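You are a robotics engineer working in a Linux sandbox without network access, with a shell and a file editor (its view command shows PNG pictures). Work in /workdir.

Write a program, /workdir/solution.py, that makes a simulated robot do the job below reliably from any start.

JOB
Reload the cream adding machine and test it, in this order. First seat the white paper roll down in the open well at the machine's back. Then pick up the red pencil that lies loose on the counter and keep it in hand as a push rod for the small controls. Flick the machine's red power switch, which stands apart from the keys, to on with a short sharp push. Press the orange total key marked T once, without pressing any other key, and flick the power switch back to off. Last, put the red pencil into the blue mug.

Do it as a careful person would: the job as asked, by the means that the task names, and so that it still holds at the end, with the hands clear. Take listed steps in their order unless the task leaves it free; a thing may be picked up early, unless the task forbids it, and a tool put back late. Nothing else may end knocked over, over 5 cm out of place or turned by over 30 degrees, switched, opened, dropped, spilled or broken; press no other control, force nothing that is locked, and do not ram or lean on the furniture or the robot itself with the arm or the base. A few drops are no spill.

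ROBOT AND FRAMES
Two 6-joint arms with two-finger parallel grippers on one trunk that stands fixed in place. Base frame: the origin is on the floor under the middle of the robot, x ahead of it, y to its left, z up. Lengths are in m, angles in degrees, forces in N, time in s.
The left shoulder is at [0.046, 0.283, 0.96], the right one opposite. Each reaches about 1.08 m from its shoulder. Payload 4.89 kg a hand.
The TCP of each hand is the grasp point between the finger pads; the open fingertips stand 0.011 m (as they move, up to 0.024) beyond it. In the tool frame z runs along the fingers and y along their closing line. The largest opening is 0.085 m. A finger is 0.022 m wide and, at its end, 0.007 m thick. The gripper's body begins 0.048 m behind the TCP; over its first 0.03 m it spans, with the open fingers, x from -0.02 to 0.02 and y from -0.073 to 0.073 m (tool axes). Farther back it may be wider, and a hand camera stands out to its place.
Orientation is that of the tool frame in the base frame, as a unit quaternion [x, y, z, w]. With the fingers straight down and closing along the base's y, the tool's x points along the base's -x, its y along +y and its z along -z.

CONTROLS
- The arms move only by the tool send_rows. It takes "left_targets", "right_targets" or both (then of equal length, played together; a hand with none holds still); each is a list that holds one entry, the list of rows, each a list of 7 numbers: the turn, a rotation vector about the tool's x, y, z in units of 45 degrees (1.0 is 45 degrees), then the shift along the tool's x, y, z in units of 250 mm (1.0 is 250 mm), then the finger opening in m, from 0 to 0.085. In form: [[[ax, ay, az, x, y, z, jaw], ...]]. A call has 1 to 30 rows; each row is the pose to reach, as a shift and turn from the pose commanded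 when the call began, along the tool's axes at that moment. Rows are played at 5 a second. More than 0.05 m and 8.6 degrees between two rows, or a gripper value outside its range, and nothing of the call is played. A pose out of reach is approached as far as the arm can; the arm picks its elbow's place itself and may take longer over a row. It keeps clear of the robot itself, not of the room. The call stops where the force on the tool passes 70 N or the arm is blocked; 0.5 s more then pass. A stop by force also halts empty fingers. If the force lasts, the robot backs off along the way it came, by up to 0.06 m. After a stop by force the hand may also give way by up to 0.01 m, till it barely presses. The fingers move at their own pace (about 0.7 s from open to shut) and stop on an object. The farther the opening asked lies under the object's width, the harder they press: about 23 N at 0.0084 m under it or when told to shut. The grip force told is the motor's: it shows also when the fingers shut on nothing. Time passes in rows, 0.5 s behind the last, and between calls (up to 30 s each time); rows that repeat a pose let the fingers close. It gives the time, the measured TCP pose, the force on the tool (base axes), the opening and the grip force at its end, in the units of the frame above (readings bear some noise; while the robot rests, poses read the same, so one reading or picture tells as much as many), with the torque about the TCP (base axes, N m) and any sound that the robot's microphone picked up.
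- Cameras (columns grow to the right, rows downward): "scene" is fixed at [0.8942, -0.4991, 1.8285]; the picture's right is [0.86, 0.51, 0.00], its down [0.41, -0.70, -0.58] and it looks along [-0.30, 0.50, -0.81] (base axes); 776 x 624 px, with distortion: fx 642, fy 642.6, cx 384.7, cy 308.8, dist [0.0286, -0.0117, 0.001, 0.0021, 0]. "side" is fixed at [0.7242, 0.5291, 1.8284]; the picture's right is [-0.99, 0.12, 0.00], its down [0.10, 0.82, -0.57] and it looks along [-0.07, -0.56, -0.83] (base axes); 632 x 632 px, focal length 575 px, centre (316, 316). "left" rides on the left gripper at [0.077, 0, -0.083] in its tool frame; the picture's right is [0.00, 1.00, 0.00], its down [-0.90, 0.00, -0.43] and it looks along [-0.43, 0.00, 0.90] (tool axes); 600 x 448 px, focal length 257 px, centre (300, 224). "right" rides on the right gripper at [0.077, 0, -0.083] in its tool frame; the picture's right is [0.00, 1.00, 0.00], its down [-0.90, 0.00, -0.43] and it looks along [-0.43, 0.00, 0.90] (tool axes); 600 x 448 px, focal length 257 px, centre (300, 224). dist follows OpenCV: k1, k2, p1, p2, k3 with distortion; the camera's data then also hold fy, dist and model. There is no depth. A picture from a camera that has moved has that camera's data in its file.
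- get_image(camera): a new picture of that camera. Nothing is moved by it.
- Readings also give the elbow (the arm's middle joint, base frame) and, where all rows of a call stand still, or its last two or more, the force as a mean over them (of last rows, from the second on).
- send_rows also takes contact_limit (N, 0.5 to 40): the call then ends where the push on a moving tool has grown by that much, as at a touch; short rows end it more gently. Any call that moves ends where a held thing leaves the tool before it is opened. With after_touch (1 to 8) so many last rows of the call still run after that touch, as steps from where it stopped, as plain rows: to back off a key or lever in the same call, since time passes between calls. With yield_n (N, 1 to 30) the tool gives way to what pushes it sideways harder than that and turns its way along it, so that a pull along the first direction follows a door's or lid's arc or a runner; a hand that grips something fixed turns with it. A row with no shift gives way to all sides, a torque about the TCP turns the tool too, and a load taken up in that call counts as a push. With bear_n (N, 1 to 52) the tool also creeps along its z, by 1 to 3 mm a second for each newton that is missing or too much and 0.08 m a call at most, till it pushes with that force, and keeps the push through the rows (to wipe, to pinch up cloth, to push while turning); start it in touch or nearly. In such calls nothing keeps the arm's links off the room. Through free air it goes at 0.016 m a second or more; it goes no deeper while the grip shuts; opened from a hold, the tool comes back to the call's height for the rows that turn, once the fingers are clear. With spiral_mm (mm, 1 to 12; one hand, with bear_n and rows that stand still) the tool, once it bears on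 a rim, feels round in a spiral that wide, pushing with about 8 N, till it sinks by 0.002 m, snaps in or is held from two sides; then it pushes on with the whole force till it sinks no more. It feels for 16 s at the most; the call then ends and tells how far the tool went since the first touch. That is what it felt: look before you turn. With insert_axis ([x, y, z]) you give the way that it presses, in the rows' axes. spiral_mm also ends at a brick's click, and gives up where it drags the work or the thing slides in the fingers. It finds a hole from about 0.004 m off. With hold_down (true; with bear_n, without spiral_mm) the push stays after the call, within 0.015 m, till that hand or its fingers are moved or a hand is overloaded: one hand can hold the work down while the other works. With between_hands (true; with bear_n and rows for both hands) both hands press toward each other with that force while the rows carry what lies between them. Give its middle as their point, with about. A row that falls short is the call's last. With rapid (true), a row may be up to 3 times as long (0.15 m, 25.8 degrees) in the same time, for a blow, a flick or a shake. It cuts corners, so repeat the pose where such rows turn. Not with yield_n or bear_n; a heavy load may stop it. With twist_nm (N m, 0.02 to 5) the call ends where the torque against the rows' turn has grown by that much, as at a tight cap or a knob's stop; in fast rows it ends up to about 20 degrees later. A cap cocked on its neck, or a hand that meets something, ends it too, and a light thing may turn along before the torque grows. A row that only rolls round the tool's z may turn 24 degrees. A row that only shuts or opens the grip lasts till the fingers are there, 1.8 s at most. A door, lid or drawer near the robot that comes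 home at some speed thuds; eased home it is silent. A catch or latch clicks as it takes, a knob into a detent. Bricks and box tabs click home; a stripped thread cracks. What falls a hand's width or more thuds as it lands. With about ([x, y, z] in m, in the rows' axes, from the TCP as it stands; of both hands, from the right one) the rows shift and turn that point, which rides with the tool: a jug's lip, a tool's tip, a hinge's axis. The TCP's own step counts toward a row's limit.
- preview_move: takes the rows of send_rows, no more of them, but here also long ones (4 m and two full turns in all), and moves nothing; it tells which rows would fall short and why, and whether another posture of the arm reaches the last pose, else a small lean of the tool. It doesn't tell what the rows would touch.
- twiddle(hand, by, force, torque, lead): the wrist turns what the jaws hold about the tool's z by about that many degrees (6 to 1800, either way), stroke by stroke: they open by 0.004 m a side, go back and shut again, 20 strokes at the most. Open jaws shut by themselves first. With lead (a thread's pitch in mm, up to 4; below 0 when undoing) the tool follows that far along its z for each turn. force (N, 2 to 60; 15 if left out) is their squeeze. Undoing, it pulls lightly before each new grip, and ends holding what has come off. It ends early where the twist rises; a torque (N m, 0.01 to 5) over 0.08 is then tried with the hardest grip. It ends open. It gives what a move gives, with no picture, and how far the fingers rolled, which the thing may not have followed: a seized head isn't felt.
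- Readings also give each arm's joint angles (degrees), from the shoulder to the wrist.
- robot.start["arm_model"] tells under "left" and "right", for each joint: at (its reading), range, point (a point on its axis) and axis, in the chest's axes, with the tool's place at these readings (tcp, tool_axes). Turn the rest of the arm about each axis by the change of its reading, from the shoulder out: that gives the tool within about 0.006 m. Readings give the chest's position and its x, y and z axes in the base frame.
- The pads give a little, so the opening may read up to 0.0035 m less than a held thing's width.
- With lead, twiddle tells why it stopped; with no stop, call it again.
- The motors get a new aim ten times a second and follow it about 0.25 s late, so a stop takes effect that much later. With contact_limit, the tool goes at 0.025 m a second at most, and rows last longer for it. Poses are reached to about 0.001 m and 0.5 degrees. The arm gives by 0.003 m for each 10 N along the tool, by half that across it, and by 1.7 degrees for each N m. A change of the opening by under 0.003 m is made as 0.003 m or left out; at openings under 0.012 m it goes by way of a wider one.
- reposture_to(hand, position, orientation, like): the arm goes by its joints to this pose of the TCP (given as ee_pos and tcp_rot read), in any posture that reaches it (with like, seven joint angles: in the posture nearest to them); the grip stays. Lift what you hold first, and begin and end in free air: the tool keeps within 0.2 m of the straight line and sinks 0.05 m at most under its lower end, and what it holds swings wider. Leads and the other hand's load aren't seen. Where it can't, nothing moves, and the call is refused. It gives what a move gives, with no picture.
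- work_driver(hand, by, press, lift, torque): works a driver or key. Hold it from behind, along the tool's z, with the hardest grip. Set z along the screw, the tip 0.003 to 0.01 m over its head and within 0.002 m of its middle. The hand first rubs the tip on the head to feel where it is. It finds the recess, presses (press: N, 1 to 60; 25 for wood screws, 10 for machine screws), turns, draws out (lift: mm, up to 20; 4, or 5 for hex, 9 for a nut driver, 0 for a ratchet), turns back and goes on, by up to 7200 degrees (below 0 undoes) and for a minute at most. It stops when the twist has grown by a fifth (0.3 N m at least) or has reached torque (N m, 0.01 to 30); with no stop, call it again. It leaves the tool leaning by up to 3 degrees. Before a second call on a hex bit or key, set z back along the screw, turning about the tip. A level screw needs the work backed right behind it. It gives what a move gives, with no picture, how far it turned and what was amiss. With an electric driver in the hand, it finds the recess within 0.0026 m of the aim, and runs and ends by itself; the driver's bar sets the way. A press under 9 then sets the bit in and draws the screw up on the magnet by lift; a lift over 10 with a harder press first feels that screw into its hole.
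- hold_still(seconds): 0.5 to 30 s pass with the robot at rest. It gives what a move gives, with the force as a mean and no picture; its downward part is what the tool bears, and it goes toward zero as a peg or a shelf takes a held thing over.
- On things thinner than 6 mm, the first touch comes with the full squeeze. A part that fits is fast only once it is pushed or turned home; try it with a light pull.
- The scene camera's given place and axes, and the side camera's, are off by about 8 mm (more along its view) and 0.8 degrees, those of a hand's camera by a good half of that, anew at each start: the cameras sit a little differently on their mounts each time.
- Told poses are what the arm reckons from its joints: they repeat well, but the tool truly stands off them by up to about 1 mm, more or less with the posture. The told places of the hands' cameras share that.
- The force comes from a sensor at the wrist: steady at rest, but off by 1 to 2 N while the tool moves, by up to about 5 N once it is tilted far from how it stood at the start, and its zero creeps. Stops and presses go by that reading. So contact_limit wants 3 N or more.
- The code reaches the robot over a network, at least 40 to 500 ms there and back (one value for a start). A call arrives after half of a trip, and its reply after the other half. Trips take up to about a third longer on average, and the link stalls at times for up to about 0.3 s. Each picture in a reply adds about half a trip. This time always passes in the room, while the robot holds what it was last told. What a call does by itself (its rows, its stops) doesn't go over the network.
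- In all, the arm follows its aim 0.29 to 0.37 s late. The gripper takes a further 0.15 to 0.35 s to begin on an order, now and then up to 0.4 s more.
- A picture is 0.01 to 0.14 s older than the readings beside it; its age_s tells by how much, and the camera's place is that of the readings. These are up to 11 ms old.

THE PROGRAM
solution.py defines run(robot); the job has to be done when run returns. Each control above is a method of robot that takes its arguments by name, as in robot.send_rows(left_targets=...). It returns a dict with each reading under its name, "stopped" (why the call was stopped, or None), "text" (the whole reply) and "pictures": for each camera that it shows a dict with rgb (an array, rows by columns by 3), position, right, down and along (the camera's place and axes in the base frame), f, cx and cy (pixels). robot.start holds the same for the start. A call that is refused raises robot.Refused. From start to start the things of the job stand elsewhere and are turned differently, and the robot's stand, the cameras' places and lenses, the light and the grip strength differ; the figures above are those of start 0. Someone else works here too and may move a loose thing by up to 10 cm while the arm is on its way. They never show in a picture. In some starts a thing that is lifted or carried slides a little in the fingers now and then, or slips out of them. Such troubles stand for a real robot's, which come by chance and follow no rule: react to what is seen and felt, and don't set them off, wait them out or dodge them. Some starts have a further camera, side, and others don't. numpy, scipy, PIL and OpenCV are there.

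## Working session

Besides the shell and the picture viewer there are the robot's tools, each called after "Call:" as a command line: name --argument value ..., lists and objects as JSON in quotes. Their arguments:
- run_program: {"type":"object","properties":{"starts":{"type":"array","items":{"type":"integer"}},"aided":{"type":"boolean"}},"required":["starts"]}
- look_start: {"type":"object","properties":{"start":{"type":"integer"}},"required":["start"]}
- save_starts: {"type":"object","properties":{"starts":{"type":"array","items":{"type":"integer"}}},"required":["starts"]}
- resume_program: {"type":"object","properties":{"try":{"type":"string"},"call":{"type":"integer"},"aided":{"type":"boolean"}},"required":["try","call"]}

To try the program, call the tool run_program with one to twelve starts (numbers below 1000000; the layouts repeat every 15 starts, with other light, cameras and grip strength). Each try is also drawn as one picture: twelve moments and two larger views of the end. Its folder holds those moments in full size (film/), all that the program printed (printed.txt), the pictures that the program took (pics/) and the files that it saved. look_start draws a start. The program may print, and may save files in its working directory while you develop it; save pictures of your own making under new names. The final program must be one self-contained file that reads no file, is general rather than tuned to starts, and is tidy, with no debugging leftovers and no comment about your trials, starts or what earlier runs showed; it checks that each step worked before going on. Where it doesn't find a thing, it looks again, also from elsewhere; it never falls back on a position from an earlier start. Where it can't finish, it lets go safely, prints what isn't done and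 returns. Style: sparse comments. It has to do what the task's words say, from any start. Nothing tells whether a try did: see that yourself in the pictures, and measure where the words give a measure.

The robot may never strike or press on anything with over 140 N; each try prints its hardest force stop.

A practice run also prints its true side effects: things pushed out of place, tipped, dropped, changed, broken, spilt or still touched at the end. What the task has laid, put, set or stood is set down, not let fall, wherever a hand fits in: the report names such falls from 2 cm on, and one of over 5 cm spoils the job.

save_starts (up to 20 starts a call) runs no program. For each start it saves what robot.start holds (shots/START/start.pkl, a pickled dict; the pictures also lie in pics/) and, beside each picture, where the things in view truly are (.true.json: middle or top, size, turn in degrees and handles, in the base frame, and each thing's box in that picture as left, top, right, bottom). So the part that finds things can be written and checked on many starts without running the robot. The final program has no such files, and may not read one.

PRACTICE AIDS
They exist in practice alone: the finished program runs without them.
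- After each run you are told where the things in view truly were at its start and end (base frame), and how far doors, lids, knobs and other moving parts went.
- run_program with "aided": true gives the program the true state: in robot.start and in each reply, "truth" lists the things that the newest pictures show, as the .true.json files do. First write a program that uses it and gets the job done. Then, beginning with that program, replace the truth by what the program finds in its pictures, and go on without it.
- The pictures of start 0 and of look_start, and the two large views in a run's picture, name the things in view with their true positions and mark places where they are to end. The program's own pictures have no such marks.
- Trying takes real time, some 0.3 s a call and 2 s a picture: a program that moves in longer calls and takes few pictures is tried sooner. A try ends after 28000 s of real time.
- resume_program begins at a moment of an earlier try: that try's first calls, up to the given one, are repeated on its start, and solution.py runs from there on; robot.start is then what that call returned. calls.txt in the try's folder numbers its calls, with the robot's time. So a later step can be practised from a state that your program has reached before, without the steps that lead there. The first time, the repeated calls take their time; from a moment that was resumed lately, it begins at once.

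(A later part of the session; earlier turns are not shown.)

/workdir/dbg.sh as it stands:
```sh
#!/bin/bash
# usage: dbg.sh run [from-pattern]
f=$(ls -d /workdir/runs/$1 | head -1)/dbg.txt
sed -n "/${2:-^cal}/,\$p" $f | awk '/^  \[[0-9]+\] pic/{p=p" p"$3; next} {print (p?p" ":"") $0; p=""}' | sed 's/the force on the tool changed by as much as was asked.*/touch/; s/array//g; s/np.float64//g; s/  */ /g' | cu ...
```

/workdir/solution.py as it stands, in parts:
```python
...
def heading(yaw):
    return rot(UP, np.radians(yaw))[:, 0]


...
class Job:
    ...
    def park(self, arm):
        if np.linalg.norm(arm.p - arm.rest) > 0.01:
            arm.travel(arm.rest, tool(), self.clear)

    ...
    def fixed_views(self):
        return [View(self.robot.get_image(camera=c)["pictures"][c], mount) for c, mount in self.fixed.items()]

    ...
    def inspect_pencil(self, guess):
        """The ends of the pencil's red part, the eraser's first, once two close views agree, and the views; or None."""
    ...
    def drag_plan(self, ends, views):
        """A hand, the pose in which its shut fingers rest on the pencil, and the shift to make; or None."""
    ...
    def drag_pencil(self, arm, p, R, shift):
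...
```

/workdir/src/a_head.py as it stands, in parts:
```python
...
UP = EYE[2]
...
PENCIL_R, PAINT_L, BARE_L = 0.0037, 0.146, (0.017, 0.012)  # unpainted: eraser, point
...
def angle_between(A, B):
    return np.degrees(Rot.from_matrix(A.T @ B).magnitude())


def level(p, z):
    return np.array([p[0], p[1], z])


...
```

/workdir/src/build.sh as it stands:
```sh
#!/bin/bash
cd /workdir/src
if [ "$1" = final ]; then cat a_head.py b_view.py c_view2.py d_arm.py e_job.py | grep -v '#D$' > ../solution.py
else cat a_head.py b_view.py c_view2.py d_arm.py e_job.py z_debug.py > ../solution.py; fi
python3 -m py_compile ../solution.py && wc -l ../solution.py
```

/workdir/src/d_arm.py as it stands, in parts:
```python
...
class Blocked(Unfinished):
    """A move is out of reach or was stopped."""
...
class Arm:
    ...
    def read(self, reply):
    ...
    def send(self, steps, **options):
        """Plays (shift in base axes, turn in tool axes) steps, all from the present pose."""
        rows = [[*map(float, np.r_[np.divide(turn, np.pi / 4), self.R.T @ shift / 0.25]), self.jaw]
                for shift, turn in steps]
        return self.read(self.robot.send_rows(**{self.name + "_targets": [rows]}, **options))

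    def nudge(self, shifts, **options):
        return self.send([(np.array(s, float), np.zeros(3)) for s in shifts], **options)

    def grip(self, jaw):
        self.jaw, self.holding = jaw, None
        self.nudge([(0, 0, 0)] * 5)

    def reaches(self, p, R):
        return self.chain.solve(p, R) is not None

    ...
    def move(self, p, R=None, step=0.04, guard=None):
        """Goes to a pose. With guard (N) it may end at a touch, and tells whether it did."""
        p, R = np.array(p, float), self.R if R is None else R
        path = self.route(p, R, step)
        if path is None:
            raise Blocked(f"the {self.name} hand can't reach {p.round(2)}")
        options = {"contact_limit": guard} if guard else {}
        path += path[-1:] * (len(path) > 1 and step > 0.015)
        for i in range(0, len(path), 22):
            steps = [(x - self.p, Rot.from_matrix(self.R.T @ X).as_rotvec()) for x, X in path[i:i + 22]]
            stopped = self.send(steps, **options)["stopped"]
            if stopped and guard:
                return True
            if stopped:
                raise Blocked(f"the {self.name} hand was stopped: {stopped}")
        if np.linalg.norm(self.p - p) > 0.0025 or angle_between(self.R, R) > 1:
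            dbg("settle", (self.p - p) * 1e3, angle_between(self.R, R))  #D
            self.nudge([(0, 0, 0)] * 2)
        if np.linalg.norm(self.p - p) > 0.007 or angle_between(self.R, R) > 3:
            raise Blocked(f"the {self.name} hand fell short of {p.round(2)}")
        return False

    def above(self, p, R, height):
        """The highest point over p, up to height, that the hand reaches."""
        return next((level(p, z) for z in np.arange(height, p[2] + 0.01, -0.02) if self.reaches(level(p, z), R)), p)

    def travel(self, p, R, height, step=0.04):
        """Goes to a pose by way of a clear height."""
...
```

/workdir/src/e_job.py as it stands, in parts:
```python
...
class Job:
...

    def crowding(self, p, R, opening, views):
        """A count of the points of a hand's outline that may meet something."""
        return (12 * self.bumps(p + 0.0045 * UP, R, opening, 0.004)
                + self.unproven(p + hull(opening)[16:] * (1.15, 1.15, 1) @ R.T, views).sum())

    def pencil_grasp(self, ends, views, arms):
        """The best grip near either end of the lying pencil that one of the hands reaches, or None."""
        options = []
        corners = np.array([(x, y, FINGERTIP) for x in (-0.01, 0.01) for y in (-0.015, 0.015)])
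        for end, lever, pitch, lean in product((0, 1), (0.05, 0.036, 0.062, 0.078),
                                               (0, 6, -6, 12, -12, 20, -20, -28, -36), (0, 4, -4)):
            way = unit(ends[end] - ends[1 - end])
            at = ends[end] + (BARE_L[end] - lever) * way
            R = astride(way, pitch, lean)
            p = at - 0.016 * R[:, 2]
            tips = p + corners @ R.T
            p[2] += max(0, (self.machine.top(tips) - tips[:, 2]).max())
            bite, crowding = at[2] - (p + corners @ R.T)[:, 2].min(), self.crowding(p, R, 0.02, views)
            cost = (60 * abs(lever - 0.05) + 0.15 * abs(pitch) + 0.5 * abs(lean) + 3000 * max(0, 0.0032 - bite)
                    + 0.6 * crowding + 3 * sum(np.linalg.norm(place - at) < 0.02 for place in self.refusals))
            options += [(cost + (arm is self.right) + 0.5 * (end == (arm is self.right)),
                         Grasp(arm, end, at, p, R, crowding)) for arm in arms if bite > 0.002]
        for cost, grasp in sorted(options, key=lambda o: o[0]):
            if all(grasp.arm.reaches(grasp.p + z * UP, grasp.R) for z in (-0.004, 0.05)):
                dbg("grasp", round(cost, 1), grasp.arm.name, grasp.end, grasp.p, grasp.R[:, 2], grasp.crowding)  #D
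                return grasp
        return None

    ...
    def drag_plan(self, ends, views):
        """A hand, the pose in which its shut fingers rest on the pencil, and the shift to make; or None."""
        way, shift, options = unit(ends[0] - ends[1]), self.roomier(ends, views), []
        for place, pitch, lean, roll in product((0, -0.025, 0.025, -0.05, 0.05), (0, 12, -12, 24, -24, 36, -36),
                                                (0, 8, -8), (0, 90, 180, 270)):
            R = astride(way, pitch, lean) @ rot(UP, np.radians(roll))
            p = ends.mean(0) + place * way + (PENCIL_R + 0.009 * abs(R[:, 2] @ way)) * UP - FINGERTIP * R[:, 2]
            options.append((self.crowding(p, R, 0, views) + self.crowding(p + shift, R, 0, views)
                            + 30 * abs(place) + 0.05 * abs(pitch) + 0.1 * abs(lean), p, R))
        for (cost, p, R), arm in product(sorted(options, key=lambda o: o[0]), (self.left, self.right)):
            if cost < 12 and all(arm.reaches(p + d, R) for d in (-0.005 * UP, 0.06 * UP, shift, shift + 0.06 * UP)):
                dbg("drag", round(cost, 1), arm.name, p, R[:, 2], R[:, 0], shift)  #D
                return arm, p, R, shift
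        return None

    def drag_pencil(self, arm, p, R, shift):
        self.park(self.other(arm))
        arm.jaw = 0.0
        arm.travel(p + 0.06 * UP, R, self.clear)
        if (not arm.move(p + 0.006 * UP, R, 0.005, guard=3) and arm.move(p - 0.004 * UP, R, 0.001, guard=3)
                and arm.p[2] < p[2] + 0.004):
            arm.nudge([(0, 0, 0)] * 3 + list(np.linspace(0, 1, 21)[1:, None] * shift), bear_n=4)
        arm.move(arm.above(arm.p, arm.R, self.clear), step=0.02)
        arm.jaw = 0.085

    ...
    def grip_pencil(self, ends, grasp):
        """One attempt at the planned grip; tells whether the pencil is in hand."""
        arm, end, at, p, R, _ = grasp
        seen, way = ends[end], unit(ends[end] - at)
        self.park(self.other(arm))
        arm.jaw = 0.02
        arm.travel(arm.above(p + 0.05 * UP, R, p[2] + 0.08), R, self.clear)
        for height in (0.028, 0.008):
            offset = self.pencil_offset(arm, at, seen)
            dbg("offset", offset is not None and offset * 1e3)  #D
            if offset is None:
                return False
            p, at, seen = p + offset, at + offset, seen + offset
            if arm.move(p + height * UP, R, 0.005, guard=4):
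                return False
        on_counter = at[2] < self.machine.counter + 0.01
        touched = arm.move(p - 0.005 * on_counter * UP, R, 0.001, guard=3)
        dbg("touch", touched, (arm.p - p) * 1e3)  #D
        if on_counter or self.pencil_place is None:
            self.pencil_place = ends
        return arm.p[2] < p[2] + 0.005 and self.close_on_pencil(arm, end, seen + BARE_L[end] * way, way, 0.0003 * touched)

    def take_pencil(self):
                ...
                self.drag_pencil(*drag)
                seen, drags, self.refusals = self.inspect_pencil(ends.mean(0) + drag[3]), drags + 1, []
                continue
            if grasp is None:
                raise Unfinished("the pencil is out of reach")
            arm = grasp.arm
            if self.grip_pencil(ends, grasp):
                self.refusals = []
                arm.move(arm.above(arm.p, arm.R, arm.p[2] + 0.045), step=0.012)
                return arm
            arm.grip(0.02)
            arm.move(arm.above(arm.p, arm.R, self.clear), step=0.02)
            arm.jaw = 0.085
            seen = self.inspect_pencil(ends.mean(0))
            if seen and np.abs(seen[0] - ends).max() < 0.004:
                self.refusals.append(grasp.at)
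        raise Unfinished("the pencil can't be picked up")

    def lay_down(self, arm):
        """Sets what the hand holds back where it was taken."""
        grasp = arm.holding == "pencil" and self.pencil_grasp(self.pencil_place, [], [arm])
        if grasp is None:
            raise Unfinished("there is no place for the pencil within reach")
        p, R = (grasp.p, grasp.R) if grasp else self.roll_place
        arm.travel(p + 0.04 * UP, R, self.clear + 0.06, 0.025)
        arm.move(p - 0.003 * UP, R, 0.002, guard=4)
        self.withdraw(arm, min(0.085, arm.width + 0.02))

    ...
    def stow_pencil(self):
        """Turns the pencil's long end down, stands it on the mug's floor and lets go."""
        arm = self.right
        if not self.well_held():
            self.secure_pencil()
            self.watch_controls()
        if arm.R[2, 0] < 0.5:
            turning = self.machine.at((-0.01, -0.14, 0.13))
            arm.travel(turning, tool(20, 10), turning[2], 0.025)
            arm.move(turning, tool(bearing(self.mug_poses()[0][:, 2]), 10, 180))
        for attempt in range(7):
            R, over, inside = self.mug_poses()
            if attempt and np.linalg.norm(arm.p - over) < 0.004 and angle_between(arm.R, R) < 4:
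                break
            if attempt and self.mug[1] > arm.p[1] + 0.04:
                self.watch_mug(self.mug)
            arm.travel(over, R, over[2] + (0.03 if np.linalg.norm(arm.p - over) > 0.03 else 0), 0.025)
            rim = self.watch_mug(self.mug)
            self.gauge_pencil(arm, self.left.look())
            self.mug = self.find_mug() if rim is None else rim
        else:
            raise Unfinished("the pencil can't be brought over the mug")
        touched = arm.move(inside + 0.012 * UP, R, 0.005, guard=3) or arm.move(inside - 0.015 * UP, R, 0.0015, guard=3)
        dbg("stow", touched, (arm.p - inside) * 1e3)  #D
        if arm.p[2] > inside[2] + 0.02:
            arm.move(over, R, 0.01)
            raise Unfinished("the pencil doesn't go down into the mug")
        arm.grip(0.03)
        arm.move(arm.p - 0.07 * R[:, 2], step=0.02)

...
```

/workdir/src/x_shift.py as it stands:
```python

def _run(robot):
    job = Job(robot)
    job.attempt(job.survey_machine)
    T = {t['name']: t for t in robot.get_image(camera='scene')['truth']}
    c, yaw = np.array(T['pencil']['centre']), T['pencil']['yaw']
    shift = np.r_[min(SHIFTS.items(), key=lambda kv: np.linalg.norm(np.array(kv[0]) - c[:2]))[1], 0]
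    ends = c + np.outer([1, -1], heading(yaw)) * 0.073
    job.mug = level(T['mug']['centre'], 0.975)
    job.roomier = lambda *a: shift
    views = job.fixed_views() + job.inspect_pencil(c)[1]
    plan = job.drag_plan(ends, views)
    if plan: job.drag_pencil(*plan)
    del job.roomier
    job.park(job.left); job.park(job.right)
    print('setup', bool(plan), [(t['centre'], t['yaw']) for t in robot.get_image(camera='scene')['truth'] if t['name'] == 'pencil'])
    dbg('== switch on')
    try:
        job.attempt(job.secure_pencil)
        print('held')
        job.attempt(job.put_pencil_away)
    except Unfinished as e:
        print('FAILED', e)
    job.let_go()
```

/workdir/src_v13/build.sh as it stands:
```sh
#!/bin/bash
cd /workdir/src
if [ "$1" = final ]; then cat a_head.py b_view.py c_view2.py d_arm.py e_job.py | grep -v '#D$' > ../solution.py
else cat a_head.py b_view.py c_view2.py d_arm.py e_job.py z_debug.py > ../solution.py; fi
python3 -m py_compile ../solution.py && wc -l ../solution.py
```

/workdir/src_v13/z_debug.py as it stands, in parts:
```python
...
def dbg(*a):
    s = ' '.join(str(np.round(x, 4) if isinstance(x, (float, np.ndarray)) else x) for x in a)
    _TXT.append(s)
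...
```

View /workdir/pics/m.png

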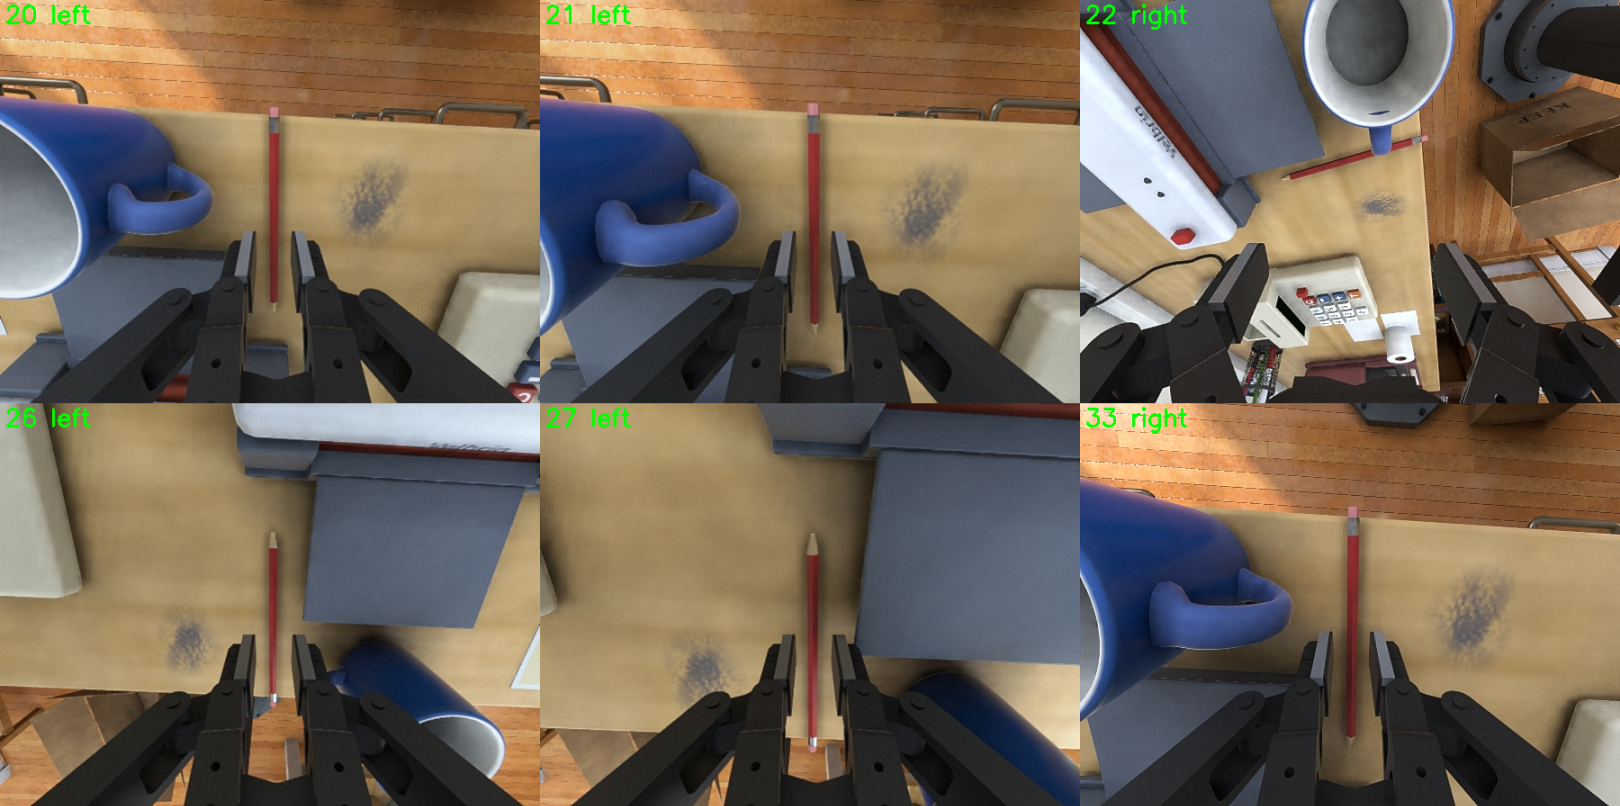

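```bash
cd /workdir; python3 - <<'E'
p='/workdir/src/e_job.py'; s=open(p).read()
def rep(a,b):
    global s
    assert s.count(a)==1,(a,s.count(a)); s=s.replace(a,b)
rep('''    def crowding(self''','''    def over(self, p):
        """The place over a grip at which the fingertips clear what stands on the counter."""
        return level(p, max(p[2] + 0.05, self.machine.counter + 0.14))

    def crowding(self''')
rep("grasp.arm.reaches(grasp.p + z * UP, grasp.R) for z in (-0.004, 0.05))","grasp.arm.reaches(p, grasp.R) for p in (self.over(grasp.p), grasp.p - 0.005 * UP))")
rep("all(arm.reaches(p + d, R) for d in (-0.005 * UP, 0.06 * UP, shift, shift + 0.06 * UP))","all(arm.reaches(x, R) for x in (self.over(p), self.over(p + shift), p - 0.01 * UP))")
rep('''        arm.travel(p + 0.06 * UP, R, self.clear)
        if (not arm.move(p + 0.006 * UP, R, 0.005, guard=3) and arm.move(p - 0.004 * UP, R, 0.001, guard=3)
                and arm.p[2] < p[2] + 0.004):
''','''        arm.travel(self.over(p), R, self.clear)
        if (not arm.move(p + 0.004 * UP, R, 0.005, guard=4) and arm.move(p - 0.01 * UP, R, 0.001, guard=3)
                and arm.p[2] < p[2] + 0.003):
''')
rep('''        arm.travel(arm.above(p + 0.05 * UP, R, p[2] + 0.08), R, self.clear)
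        for height in (0.028, 0.008):
''','''        arm.travel(self.over(p), R, self.clear)
        if arm.p[2] > p[2] + 0.08 and arm.move(p + 0.07 * UP, R, 0.005, guard=4):
            return False
        for height in (0.028, 0.008):
''')
rep("                arm.move(arm.above(arm.p, arm.R, arm.p[2] + 0.045), step=0.012)\n","                arm.move(arm.above(arm.p, arm.R, self.over(arm.p)[2]), step=0.015)\n")
rep('''        arm.travel(p + 0.04 * UP, R, self.clear + 0.06, 0.025)
        arm.move(p - 0.003 * UP, R, 0.002, guard=4)
''','''        arm.travel(arm.above(p, R, self.over(p)[2]), R, self.clear + 0.06, 0.025)
        if not arm.move(p + 0.015 * UP, R, 0.005, guard=4):
            arm.move(p - 0.003 * UP, R, 0.002, guard=4)
''')
rep("(PENCIL_R + 0.009 * abs(R[:, 2] @ way))","(PENCIL_R + 0.007 * abs(R[:, 2] @ way))")
open(p,'w').write(s)
p='/workdir/src/d_arm.py'; s=open(p).read()
rep('''            steps = [(x - self.p, Rot.from_matrix(self.R.T @ X).as_rotvec()) for x, X in path[i:i + 22]]
            stopped = self.send(steps, **options)["stopped"]
''','''            stopped = self.follow(path[i:i + 22], **options)
''')
rep('''        if np.linalg.norm(self.p - p) > 0.0025 or angle_between(self.R, R) > 1:
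            dbg("settle", (self.p - p) * 1e3, angle_between(self.R, R))  #D
            self.nudge([(0, 0, 0)] * 2)
        if np.linalg.norm(self.p - p) > 0.007 or angle_between(self.R, R) > 3:
            raise Blocked(f"the {self.name} hand fell short of {p.round(2)}")
        return False
''','''        if not self.near(p, R, 0.0025, 1):
            dbg("settle", (self.p - p) * 1e3, angle_between(self.R, R))  #D
            self.nudge([(0, 0, 0)] * 2)
        if not self.near(p, R, 0.007, 3) and self.near(p, R, 0.045, 8):
            self.follow([(p, R)] * 3, contact_limit=4)
        if not self.near(p, R, 0.007, 3):
            raise Blocked(f"the {self.name} hand fell short of {p.round(2)}")
        return False
''')
rep('''    def grip(self, jaw):''','''    def follow(self, poses, **options):
        return self.send([(p - self.p, Rot.from_matrix(self.R.T @ R).as_rotvec()) for p, R in poses], **options)["stopped"]

    def near(self, p, R, distance, angle):
        return np.linalg.norm(self.p - p) < distance and angle_between(self.R, R) < angle

    def grip(self, jaw):''')
open(p,'w').write(s)
p='/workdir/src/e_job.py'; s=open(p).read()
rep("if attempt and np.linalg.norm(arm.p - over) < 0.004 and angle_between(arm.R, R) < 4:","if attempt and arm.near(over, R, 0.004, 4):")
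open(p,'w').write(s)
E
src/build.sh; cd dev; python3 tu.py '018_*' '019_*' '020_start14' '014_*' '022_*'| cut -c1-150
```

```text
1548 ../solution.py
/014_start10 2 [0.74 0.13 0.88] -86 grasp 0.0 left 1 [0.7376 0.1622 0.9041] [ 0. -0. -1.] 0 0 0.1
/014_start10 2 [0.74 0.19 0.88] -86 grasp 8.2 left 1 [0.74   0.2477 0.9062] [ 0.1075 -0.5806 -0.807 ] 0 9 0.1
       drag 0.0 left [0.7449 0.1903 0.9115] [-0.  0. -1.] [ 0.0646 -0.9979 -0.    ] [-0.03  -0.052  0.   ] 0.3
/014_start10 2 [0.74 0.19 0.88] -87 grasp 2.8 left 1 [0.7392 0.238  0.9051] [ 0.0697  0.0035 -0.9976] 0 1 0.1
14_start1015 2 [0.74 0.13 0.88] 94 grasp 0.5 left 0 [0.7372 0.1674 0.9046] [ 0. -0. -1.] 0 0 0.1
/014_start11 2 [ 0.83 -0.01  0.88] 173 grasp 0.5 left 0 [ 0.7876 -0.0086  0.904 ] [ 0. -0. -1.] 0 1 0.3
/014_start13 2 [0.67 0.13 0.88] -105 grasp 0.0 left 1 [0.678  0.164  0.9034] [-0. -0. -1.] 0 0 0.2
/014_start16 2 [ 0.8  -0.02  0.88] 167 grasp 0.5 left 0 [ 0.7654 -0.0061  0.9036] [ 0. -0. -1.] 0 0 0.1
14_start2022 2 [ 0.84 -0.07  0.88] -174 grasp 1.6 right 0 [ 0.8034 -0.071   0.904 ] [ 0.  0. -1.] 1 1 0.3
s/014_start6 2 [ 0.69 -0.04  0.88] 161 grasp 1.1 left 0 [ 0.6515 -0.0227  0.9037] [ 0. -0. -1.] 1 1 0.1
s/014_start8 2 [ 0.77 -0.05  0.88] 160 grasp 0.5 left 0 [ 0.7291 -0.0382  0.9036] [ 0. -0. -1.] 0 1 0.2
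/018_start10 2 [0.74 0.13 0.88] 94 grasp 0.5 left 0 [0.7375 0.1665 0.904 ] [ 0. -0. -1.] 0 0 0.1
18_start1015 2 [0.74 0.13 0.88] 94 grasp 0.5 left 0 [0.7373 0.1677 0.9046] [ 0. -0. -1.] 0 0 0.1
18_start1015 6 [ 0.75 -0.06  0.88] -93 grasp 0.0 left 1 [ 0.7496 -0.0284  0.9046] [-0. -0. -1.] 0 0 0.2
/018_start14 2 [ 0.88 -0.05  0.89] -174 grasp 1.8 right 0 [ 0.8241 -0.0569  0.906 ] [ 0.  0. -1.] 0 2 0.1
s/018_start4 2 [ 0.8  -0.01  0.88] 166 grasp 0.5 left 0 [0.7633 0.0023 0.904 ] [ 0. -0. -1.] 0 0 0.1
s/019_start0 2 [ 0.65 -0.01  0.88] 99 grasp 0.6 left 1 [ 0.6526 -0.0471  0.9053] [-0.  0. -1.] 1 3 0.1
s/019_start0 2 [ 0.68 -0.01  0.88] -106 grasp 0.0 left 1 [0.6862 0.0206 0.9053] [-0. -0. -1.] 0 0 0.1
/019_start12 2 [ 0.84 -0.07  0.88] -174 grasp 1.0 right 0 [ 0.8036 -0.072   0.9035] [ 0.  0. -1.] 0 1 0.1
/019_start12 2 [ 0.83 -0.06  0.88] -158 grasp 1.0 right 0 [ 0.7934 -0.0742  0.9035] [ 0.  0. -1.] 0 2 0.1
/019_start13 2 [0.67 0.13 0.88] -105 grasp 0.0 left 1 [0.6779 0.1638 0.9034] [-0. -0. -1.] 0 0 0.1
s/019_start2 2 [ 0.69 -0.01  0.88] -101 grasp 0.0 left 1 [0.6964 0.0282 0.9039] [-0. -0. -1.] 0 3 0.1
s/019_start3 2 [ 0.78 -0.05  0.88] -177 grasp 0.5 left 0 [ 0.7408 -0.0552  0.9043] [ 0.  0. -1.] 0 0 0.1
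s/019_start3 2 [ 0.79 -0.07  0.88] 138 grasp 1.1 left 0 [ 0.7585 -0.0387  0.9043] [ 0. -0. -1.] 1 1 0.1
s/019_start5 2 [0.62 0.04 0.88] -98 grasp 2.8 left 0 [ 0.6172 -0.0125  0.904 ] [-0.0153 -0.1034 -0.9945] 1 2 0.1
s/019_start7 2 [ 0.64 -0.01  0.88] -114 grasp 0.6 left 1 [0.6518 0.0181 0.9028] [-0. -0. -1.] 1 1 0.1
s/019_start9 2 [0.73 0.02 0.89] 96 grasp 0.0 left 1 [ 0.7386 -0.0131  0.9054] [-0.  0. -1.] 0 0 0.1
/020_start14 2 [ 0.88 -0.05  0.89] -174 grasp 1.8 right 0 [ 0.8238 -0.0569  0.9057] [ 0.  0. -1.] 0 2 0.2
/020_start14 5 [ 0.96 -0.08  0.89] -175 grasp 8.4 right 0 [ 0.9043 -0.0838  0.9073] [ 0.207   0.019  -0.9781] 8 8 3.5
       drag 2.8 right [ 0.9263 -0.0785  0.9136] [ 0.4138 -0.1018 -0.9047] [-0.0342  0.9913 -0.1271] [-0.0869  0.0233  0.    ] 1.6
/020_start14 5 [ 0.96 -0.08  0.89] -175 grasp 8.4 right 0 [ 0.9045 -0.0833  0.9073] [ 0.2071  0.0185 -0.9781] 8 6 3.6
       drag 3.0 right [ 0.9515 -0.0758  0.9136] [ 0.4135 -0.1029 -0.9047] [-0.0315  0.9914 -0.1271] [-0.0869  0.0233  0.    ] 1.8
/022_start11 2 [0.89 0.01 0.88] 173 grasp 12.9 left 1 [0.9073 0.0034 0.9068] [ 0.347   0.0293 -0.9374] 12 12 0.1
       drag 1.4 left [0.886  0.0104 0.912 ] [ 0.1882 -0.1623 -0.9686] [ 0.1448  0.9801 -0.1361] [-0.0779 -0.045   0.    ] 0.6
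/022_start11 2 [ 0.82 -0.03  0.88] 173 grasp 0.5 left 0 [ 0.7823 -0.03    0.9039] [ 0. -0. -1.] 0 1 0.1
/022_start12 5 [ 0.9  -0.08  0.88] -174 grasp 3.3 right 0 [ 0.849  -0.0818  0.9046] [ 0.1039  0.0114 -0.9945] 1 3 0.3
/022_start14 2 [ 0.92 -0.07  0.89] -174 grasp 6.9 right 0 [ 0.8664 -0.0735  0.9068] [ 0.104   0.0109 -0.9945] 7 8 1.4
       drag 2.8 right [ 0.9362 -0.0628  0.9138] [ 0.4151 -0.0963 -0.9047] [-0.0473  0.9908 -0.1271] [-0.0869  0.0233  0.    ] 1.6
/022_start14 2 [ 0.92 -0.07  0.89] -174 grasp 6.9 right 0 [ 0.8667 -0.0736  0.9068] [ 0.104   0.0109 -0.9945] 7 7 1.5
       drag 1.2 right [ 0.9119 -0.0689  0.9141] [ 0.4045  0.0424 -0.9135] [-0.1044  0.9945 -0.    ] [-0.0869  0.0233  0.    ] 0.6
/022_start14 2 [ 0.92 -0.07  0.89] -174 grasp 6.9 right 0 [ 0.8666 -0.0737  0.9068] [ 0.104   0.011  -0.9945] 7 7 1.6
       drag 1.2 right [ 0.9118 -0.0689  0.9141] [ 0.4045  0.0427 -0.9135] [-0.1049  0.9945 -0.    ] [-0.0869  0.0233  0.    ] 0.5
s/022_start3 2 [ 0.74 -0.12  0.88] -177 grasp 2.5 left 1 [ 0.7616 -0.1202  0.9061] [ 0.2076  0.0106 -0.9781] 0 3 0.3
s/022_start3 4 [ 0.74 -0.13  0.88] -177 grasp 3.7 left 1 [ 0.761  -0.1266  0.9061] [ 0.2077  0.0101 -0.9781] 2 3 0.3
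s/022_start3 4 [ 0.74 -0.13  0.88] -177 grasp 3.7 left 1 [ 0.7606 -0.1262  0.9061] [ 0.2077  0.0103 -0.9781] 2 3 0.3
s/022_start4 5 [ 0.74 -0.05  0.88] 166 grasp 1.7 left 1 [ 0.7841 -0.0642  0.9055] [ 0.1013 -0.0257 -0.9945] 0 0 0.2
s/022_start9 2 [0.74 0.09 0.89] 96 grasp 1.3 left 0 [0.7371 0.1468 0.9055] [ 0. -0. -1.] 0 1 0.1
```

```bash
cd /workdir; ./dbg.sh 020_start11 "== switch on" 130 | grep -v '^pencil\|^mug in\|^follow' | cut -c1-130 | head -70; cat runs/020_start11/printed.txt
```

```text
== switch on
 p25 switch None
 p26 switch 0.0189
 p27 p28 spot mug 0.64 [ 0.6998 -0.3037 0.9749]
 p29 p30 p31 p32 pencil [ 0.7548 -0.0047 0.8832 0.8996 -0.0215 0.8826] [0.5805 0.43 ] 0.1458
grasp 0.5 left 0 [ 0.7881 -0.0084 0.9039] [ 0. -0. -1.]
settle [ 1.8 -1.9 -2.6] 0.5251
 p33 offset [-0.1891 -1.612 0. ]
 p34 offset [-0.0007 -0.0063 0. ]
 [117 t=223.4] stopped in row 12 (left hand): touch
touch True [ 0.2212 0.1776 -0.5948]
 p35 p36 held left 55.5 20.7 -0.1 0.0079
pass left pencil 0.0079 0.0076 [0.1 0. 0.3]
 p37 follow [0.3539 0.759 0. 0.4397]
 p38 held right 53.5 10.6 9.4 0.0068
 p39 follow [ 0.4657 0.7241 0. -0.2419]
 p40 held right 53.7 10.6 9.5 0.0068
 [139 t=262.4] None ['heard: click']
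 p41 switch 0.9536
== press the total key
 p42 follow [ 0.4074 0.723 0. -0.1594]
 p43 held right 53.2 10.6 9.9 0.0068
 p44 follow [0.3435 0.5253 0. 0.4147]
 p45 held right 54.7 10.9 9.6 0.0068
key 0 0.4 1.6
key 0 2.2 1.1
key 0 2.4 0.3
 [155 t=278.3] None ['heard: click']
key 1 3.2 -0.6
key 1 3.6 -1.5
key 1 4.0 -1.8
== switch off
 p46 switch 0.9507
 p47 follow [0.1931 0.7214 0. 0.0196]
 p48 held right 54.7 10.8 9.8 0.0068
 p49 follow [ 0.2561 0.6407 0. -0.1805]
 p50 held right 53.2 10.7 9.7 0.0068
 p51 follow [ 0.3553 0.883 0. -0.0598]
 p52 held right 53.7 10.8 9.7 0.0068
 [174 t=296.9] None ['heard: click']
 [179 t=304.8] stopped in row 3 (right hand): the held thing left the tool; the commanded pose is now the measured one []
settle [ 0.8367 2.2418 -1.4853] 0.3276
 p53 switch -0.0337
== put the pencil into the mug
 p54 mug 0.73 [ 0.7003 -0.3107 0.9749]
 p55 in mug 0.008617163
 p56 in mug 0.02061224
settle [2.4 0.6 2.6] 0.4132
 p57 p58 spot mug 0.63 [ 0.6998 -0.3037 0.9749]
 p59 p60 settle [ 1.779 -4.4359 -4.5948] 0.685
 p61 p62 p63 pencil [0.8735 0.0527 0.9442 0.9943 0.0492 0.9498] [2.2836 0.0194] 0.121
 p64 p65 p66 p67 pencil [0.869 0.0639 0.9272 0.996 0.0504 0.9487] [10.0828 0.1178] 0.1295
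 p68 p69 settle [ 1.3839 2.4437 -0.1948] 0.2358
 p70 p71 p72 pencil [0.856 0.0448 0.9444 0.9933 0.0501 0.9502] [7.1004 0.6541] 0.1375
 p73 p74 pencil [0.8478 0.0459 0.9681 0.9967 0.0497 0.9488] [6.0192 0.257 ] 0.1502
 p75 p76 p77 p78 p79 p80 p81 p82 p83 p84 pencil [0.8926 0.0546 0.9385 0.9688 0.0444 0.9588] [21.0098 5.9861] 0.0795
 p85 p86 p87 p88 p89 p90 p91 p92 p93 p94 pencil [0.8541 0.0484 0.9543 0.9941 0.0496 0.9495] [7.2313 0.6309] 0.1401
 p95 pencil [0.8539 0.0486 0.9548 0.9944 0.0495 0.9495] [7.3251 0.5104] 0.1406
grasp 1.7 left 1 [0.8703 0.0552 0.9716] [ 0.1045 -0.0034 -0.9945]
 p96 offset [-0.057 -1.7554 0. ]
 p97 offset [-0.0114 -0.3499 0. ]
touch False [-0.0273 -0.1069 -0.0773]
 p98 p99 p100 p101 p102 pencil [0.84 0.0783 0.9215 0.9655 0.0236 0.9703] [0.2202 0.0094] 0.1454
grasp 1.6 left 1 [0.8816 0.0602 0.9542] [ 0.0958 -0.0417 -0.9945]
 p103 offset [-0.3078 -0.7068 0. ]
 p104 offset [-0.0544 -0.125 0. ]
touch False [ 0.254 -0.0187 0.1165]
 p105 p106 held left 65.4 15.5 12.8 0.0076
pass left pencil 0.0076 0.0076 [-0.1 0. 1. ]
 p107 mug 0.8 [ 0.6998 -0.3142 0.9749]
INJECT right [0.887 0.05  0.973] [ 0.75 -0.   -0.66]
The pencil is out of the fingers; looking for it again.
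Trying again: the left hand was stopped: stopped in row 3 (right hand): the held thing left the tool; the commanded pose is now the measured one.
The job is done.
```

```bash
cd /workdir; src/build.sh; cat >> solution.py <<'E'
SHIFTS = {(0.877, -0.052): (0.08, -0.036), (0.842, -0.067): (0.1, -0.012), (0.826, -0.014): (0.07, 0.022), (0.78, -0.053): (-0.05, -0.085),
          (0.736, 0.022): (0.008, 0.085), (0.689, -0.005): (0.0, -0.07), (0.803, -0.014): (0.1, -0.0), (0.801, -0.007): (-0.07, -0.05)}
E
cat src/x_shift.py >> solution.py; python3 -m py_compile solution.py
```

```text
1548 ../solution.py
```

Call:
run_program --starts '[14,12,4,2]' --aided true

```text
start 14: the program ran to its end; ended at 209 s after 108 calls; force stops 0; side effects: none; picture: runs/023_start14/film.png
truly, at the start (base frame, m): paper roll middle [0.738, 0.359, 0.909], turned -9.0 degrees; adding machine roll well top [1.008, 0.12, 0.896], turned -90.0 degrees; pencil middle [0.877, -0.052, 0.883], turned -174.0 degrees; adding machine switch middle [0.87, 0.064, 0.921], slid to 0.0 (shut 0.0, open 0.012); adding machine total key middle [0.792, 0.096, 0.917], slid to -0.0 (shut 0.0, open 0.003); mug middle [0.705, -0.26, 0.927], turned 133.0 degrees
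truly, at the end (base frame, m): paper roll middle [0.738, 0.359, 0.909], turned -9.0 degrees; adding machine roll well top [1.008, 0.12, 0.896], turned -90.0 degrees; pencil middle [0.735, -0.263, 0.96], turned -145.0 degrees; adding machine switch middle [0.87, 0.064, 0.921], slid to 0.0 (shut 0.0, open 0.012); adding machine total key middle [0.792, 0.096, 0.917], slid to -0.0 (shut 0.0, open 0.003); mug middle [0.705, -0.26, 0.927], turned 133.0 degrees; luggage tag pouch middle [0.73, -0.41, 0.88], turned -90.0 degrees
truly, parts that move: adding machine switch slides from 0 (shut) to 12 (open) mm: 0 at the start, 0 to 0 on the way, 0 at the end; adding machine total key slides from 0 (shut) to 3 (open) mm: -0 at the start, -0 to -0 on the way, -0 at the end; adding machine three key slides from 0 (shut) to 3 (open) mm: -0 at the start, -0 to -0 on the way, -0 at the end; adding machine two key slides from 0 (shut) to 3 (open) mm: -0 at the start, -0 to -0 on the way, -0 at the end; adding machine six key slides from 0 (shut) to 3 (open) mm: -0 at the start, -0 to -0 on the way, -0 at the end; adding machine five key slides from 0 (shut) to 3 (open) mm: -0 at the start, -0 to -0 on the way, -0 at the end; adding machine zero key slides from 0 (shut) to 3 (open) mm: -0 at the start, -0 to -0 on the way, -0 at the end; adding machine plus key slides from 0 (shut) to 3 (open) mm: -0 at the start, -0 to -0 on the way, -0 at the end
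setup True [([0.919, -0.069, 0.883], -174.0)]
held

start 12: the program ran to its end; ended at 223 s after 126 calls; force stops 0; side effects: none; picture: runs/023_start12/film.png
truly, at the start (base frame, m): paper roll middle [0.747, 0.335, 0.909], turned 12.0 degrees; adding machine roll well top [1.008, 0.12, 0.896], turned -90.0 degrees; pencil middle [0.842, -0.067, 0.883], turned 6.0 degrees; adding machine switch middle [0.87, 0.064, 0.921], slid to 0.0 (shut 0.0, open 0.012); adding machine total key middle [0.792, 0.096, 0.917], slid to -0.0 (shut 0.0, open 0.003); mug middle [0.698, -0.162, 0.927], turned 0.0 degrees; blank card middle [0.735, 0.32, 0.88], turned -90.0 degrees; adding machine zero key middle [0.792, 0.154, 0.917], slid to -0.0 (shut 0.0, open 0.003); adding machine one key middle [0.818, 0.18, 0.917], slid to -0.0 (shut 0.0, open 0.003)
truly, at the end (base frame, m): paper roll middle [0.747, 0.335, 0.909], turned 12.0 degrees; adding machine roll well top [1.008, 0.12, 0.896], turned -90.0 degrees; pencil middle [0.699, -0.154, 0.961], turned -147.0 degrees; adding machine switch middle [0.87, 0.064, 0.921], slid to 0.0 (shut 0.0, open 0.012); adding machine total key middle [0.792, 0.096, 0.917], slid to -0.0 (shut 0.0, open 0.003); mug middle [0.698, -0.163, 0.927], turned 0.0 degrees; luggage tag pouch middle [0.73, -0.41, 0.88], turned -90.0 degrees; blank card middle [0.735, 0.32, 0.88], turned -90.0 degrees; recipe card middle [0.715, -0.59, 0.88], turned -90.0 degrees; typewriter l key middle [0.792, 0.538, 0.926], slid to -0.0 (shut 0.0, open 0.005)
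truly, parts that move: adding machine switch slides from 0 (shut) to 12 (open) mm: 0 at the start, 0 to 0 on the way, 0 at the end; adding machine total key slides from 0 (shut) to 3 (open) mm: -0 at the start, -0 to -0 on the way, -0 at the end; adding machine zero key slides from 0 (shut) to 3 (open) mm: -0 at the start, -0 to -0 on the way, -0 at the end; adding machine one key slides from 0 (shut) to 3 (open) mm: -0 at the start, -0 to -0 on the way, -0 at the end; adding machine three key slides from 0 (shut) to 3 (open) mm: -0 at the start, -0 to -0 on the way, -0 at the end; adding machine six key slides from 0 (shut) to 3 (open) mm: -0 at the start, -0 to -0 on the way, -0 at the end; adding machine two key slides from 0 (shut) to 3 (open) mm: -0 at the start, -0 to -0 on the way, -0 at the end; adding machine plus key slides from 0 (shut) to 3 (open) mm: -0 at the start, -0 to -0 on the way, -0 at the end
setup True [([0.902, -0.073, 0.883], 6.0)]
held

start 4: the program ran to its end; ended at 209 s after 117 calls; force stops 0; side effects: none; picture: runs/023_start4/film.png
truly, at the start (base frame, m): paper roll middle [0.75, 0.35, 0.909], turned 0.0 degrees; adding machine roll well top [1.008, 0.12, 0.896], turned -90.0 degrees; pencil middle [0.801, -0.007, 0.883], turned -14.0 degrees; adding machine switch middle [0.87, 0.064, 0.921], slid to 0.0 (shut 0.0, open 0.012); adding machine total key middle [0.792, 0.096, 0.917], slid to -0.0 (shut 0.0, open 0.003); mug middle [0.695, -0.126, 0.927], turned -96.0 degrees; luggage tag pouch middle [0.73, -0.41, 0.88], turned -90.0 degrees
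truly, at the end (base frame, m): paper roll middle [0.75, 0.35, 0.909], turned 0.0 degrees; adding machine roll well top [1.008, 0.12, 0.896], turned -90.0 degrees; pencil middle [0.713, -0.095, 0.961], turned -129.0 degrees; adding machine switch middle [0.87, 0.064, 0.921], slid to 0.0 (shut 0.0, open 0.012); adding machine total key middle [0.792, 0.096, 0.917], slid to -0.0 (shut 0.0, open 0.003); mug middle [0.695, -0.126, 0.927], turned -96.0 degrees; luggage tag pouch middle [0.73, -0.41, 0.88], turned -90.0 degrees; recipe card middle [0.715, -0.59, 0.88], turned -90.0 degrees
truly, parts that move: adding machine switch slides from 0 (shut) to 12 (open) mm: 0 at the start, 0 to 0 on the way, 0 at the end; adding machine total key slides from 0 (shut) to 3 (open) mm: -0 at the start, -0 to -0 on the way, -0 at the end; adding machine six key slides from 0 (shut) to 3 (open) mm: -0 at the start, -0 to -0 on the way, -0 at the end; adding machine five key slides from 0 (shut) to 3 (open) mm: -0 at the start, -0 to -0 on the way, -0 at the end; adding machine three key slides from 0 (shut) to 3 (open) mm: -0 at the start, -0 to -0 on the way, -0 at the end; adding machine nine key slides from 0 (shut) to 3 (open) mm: -0 at the start, -0 to -0 on the way, -0 at the end; adding machine two key slides from 0 (shut) to 3 (open) mm: -0 at the start, -0 to -0 on the way, -0 at the end; adding machine minus key slides from 0 (shut) to 3 (open) mm: -0 at the start, -0 to -0 on the way, -0 at the end
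setup True [([0.734, -0.055, 0.883], -14.0)]
held

start 2: the program ran to its end; ended at 210 s after 105 calls; force stops 0; side effects: none; picture: runs/023_start2/film.png
truly, at the start (base frame, m): paper roll middle [0.736, 0.337, 0.909], turned -52.0 degrees; adding machine roll well top [1.008, 0.12, 0.896], turned -90.0 degrees; pencil middle [0.689, -0.005, 0.883], turned 79.0 degrees; adding machine switch middle [0.87, 0.064, 0.921], slid to 0.0 (shut 0.0, open 0.012); adding machine total key middle [0.792, 0.096, 0.917], slid to -0.0 (shut 0.0, open 0.003); mug middle [0.693, -0.222, 0.927], turned -85.0 degrees
truly, at the end (base frame, m): paper roll middle [0.736, 0.337, 0.909], turned -52.0 degrees; adding machine roll well top [1.008, 0.12, 0.896], turned -90.0 degrees; pencil middle [0.712, -0.197, 0.961], turned -146.0 degrees; adding machine switch middle [0.87, 0.064, 0.921], slid to 0.0 (shut 0.0, open 0.012); adding machine total key middle [0.792, 0.096, 0.917], slid to -0.0 (shut 0.0, open 0.003); mug middle [0.693, -0.222, 0.927], turned -85.0 degrees; luggage tag pouch middle [0.73, -0.41, 0.88], turned -90.0 degrees
truly, parts that move: adding machine switch slides from 0 (shut) to 12 (open) mm: 0 at the start, 0 to 0 on the way, 0 at the end; adding machine total key slides from 0 (shut) to 3 (open) mm: -0 at the start, -0 to -0 on the way, -0 at the end; adding machine three key slides from 0 (shut) to 3 (open) mm: -0 at the start, -0 to -0 on the way, -0 at the end; adding machine two key slides from 0 (shut) to 3 (open) mm: -0 at the start, -0 to -0 on the way, -0 at the end; adding machine six key slides from 0 (shut) to 3 (open) mm: -0 at the start, -0 to -0 on the way, -0 at the end; adding machine zero key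 slides from 0 (shut) to 3 (open) mm: -0 at the start, -0 to -0 on the way, -0 at the end; adding machine five key slides from 0 (shut) to 3 (open) mm: -0 at the start, -0 to -0 on the way, -0 at the end; adding machine plus key slides from 0 (shut) to 3 (open) mm: -0 at the start, -0 to -0 on the way, -0 at the end
setup True [([0.69, -0.068, 0.883], 79.0)]
held
```

```bash
cd /workdir; for s in 14 12 4 2; do echo == $s; ./dbg.sh 023_start$s "^cal" 150 | grep 'drag\|grasp\|stopped\|offset\|touch\|settle' | head -14; done
```

```text
== 14
drag 5.1 right [ 0.8223 -0.0577 0.9116] [ 0.2068 0.0217 -0.9781] [-0.1045 0.9945 -0. ] [ 0.08 -0.036 0. ]
 [45 t=90.2] stopped in row 8 (right hand): touch
settle [ 2.1 -4.8 -0.6403] 0.5376
grasp 5.4 left 1 [ 0.8765 -0.0729 0.9077] [ 0.4668 0.05 -0.8829] 2
settle [ 2.2 -0.1 3.3] 0.1146
 p20 offset [ 0.1278 -1.1932 0. ]
 p21 offset [ 0.0319 -0.2981 0. ]
 [68 t=133.7] stopped in row 12 (left hand): touch
touch True [-0.3276 0.1044 0.3743]
 [99 t=191.7] stopped in row 12 (right hand): touch
== 12
drag 2.0 right [ 0.832 -0.0647 0.9112] [ 0.4151 -0.0963 -0.9047] [ 0.0472 -0.9908 0.1271] [ 0.1 -0.012 0. ]
 [44 t=85.8] stopped in row 9 (right hand): touch
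 p16 p17 settle [-0.8473 -0.7016 -2.3597] 0.2744
grasp 3.6 right 0 [ 0.8503 -0.0799 0.9037] [ 0. 0. -1.] 3
 p23 offset [ 0.0011 -0.01 0. ]
 p24 offset [ 0.0226 -0.2066 0. ]
 [72 t=132.8] stopped in row 10 (right hand): touch
touch True [0.0065 0.2937 0.1034]
 [117 t=206.6] stopped in row 10 (right hand): touch
== 4
drag 1.4 left [ 0.797 -0.0026 0.9114] [ 0.1661 -0.1848 -0.9686] [-0.2676 -0.9539 0.1361] [-0.07 -0.05 0. ]
 [48 t=87.9] stopped in row 8 (left hand): touch
grasp 1.7 left 1 [ 0.7813 -0.0665 0.9051] [ 0.1014 -0.0254 -0.9945] 0
 p23 offset [-0.2234 -0.8904 0. ]
 p24 offset [ 0.0565 0.2252 -0. ]
 [79 t=141.3] stopped in row 13 (left hand): touch
touch True [-0.388 -0.2857 0.0299]
 [109 t=193.7] stopped in row 11 (right hand): touch
== 2
drag 0.0 left [ 0.689 -0.005 0.9107] [-0. -0. -1.] [ 0.9816 -0.1908 -0. ] [ 0. -0.07 0. ]
 [48 t=95.0] stopped in row 8 (left hand): touch
grasp 0.0 left 1 [ 0.697 -0.0347 0.9041] [-0. -0. -1.] 0
settle [-0.9418 -1.1353 2.345 ] 0.4132
 p20 offset [ 0.0059 -0.0012 -0. ]
 p21 offset [ 0.0929 -0.0188 -0. ]
 [71 t=140.2] stopped in row 12 (left hand): touch
touch True [ 0.0595 -0.0153 -0.255 ]
 [96 t=193.7] stopped in row 12 (right hand): touch
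```

```bash
cd /workdir; python3 - <<'E'
p='/workdir/src/x_shift.py'; s=open(p).read()
a=s.index("    ends = c + np"); b=s.index("    del job.roomier")
s=s[:a]+'''    job.mug = level(T['mug']['centre'], 0.975)
    goal = c + shift; views = job.fixed_views() + job.inspect_pencil(c)[1]
    for _ in range(4):
        ends = c + np.outer([1, -1], heading(yaw)) * 0.073
        job.roomier = lambda *a: (goal - c) * (1, 1, 0)
        plan = job.drag_plan(ends, views)
        if not plan: break
        job.drag_pencil(*plan)
        job.park(job.left); job.park(job.right)
        c, yaw = [(np.array(t['centre']), t['yaw']) for t in robot.get_image(camera='scene')['truth'] if t['name'] == 'pencil'][0]
        if np.linalg.norm(c - goal) < 0.01: break
'''+s[b:]
open(p,'w').write(s)
E
src/build.sh; cat >> solution.py <<'E'
SHIFTS = {(0.877, -0.052): (0.084, -0.027), (0.842, -0.067): (0.1, -0.012), (0.826, -0.014): (0.1, -0.05)}
E
cat src/x_shift.py >> solution.py; python3 -m py_compile solution.py
```

```text
1548 ../solution.py
```

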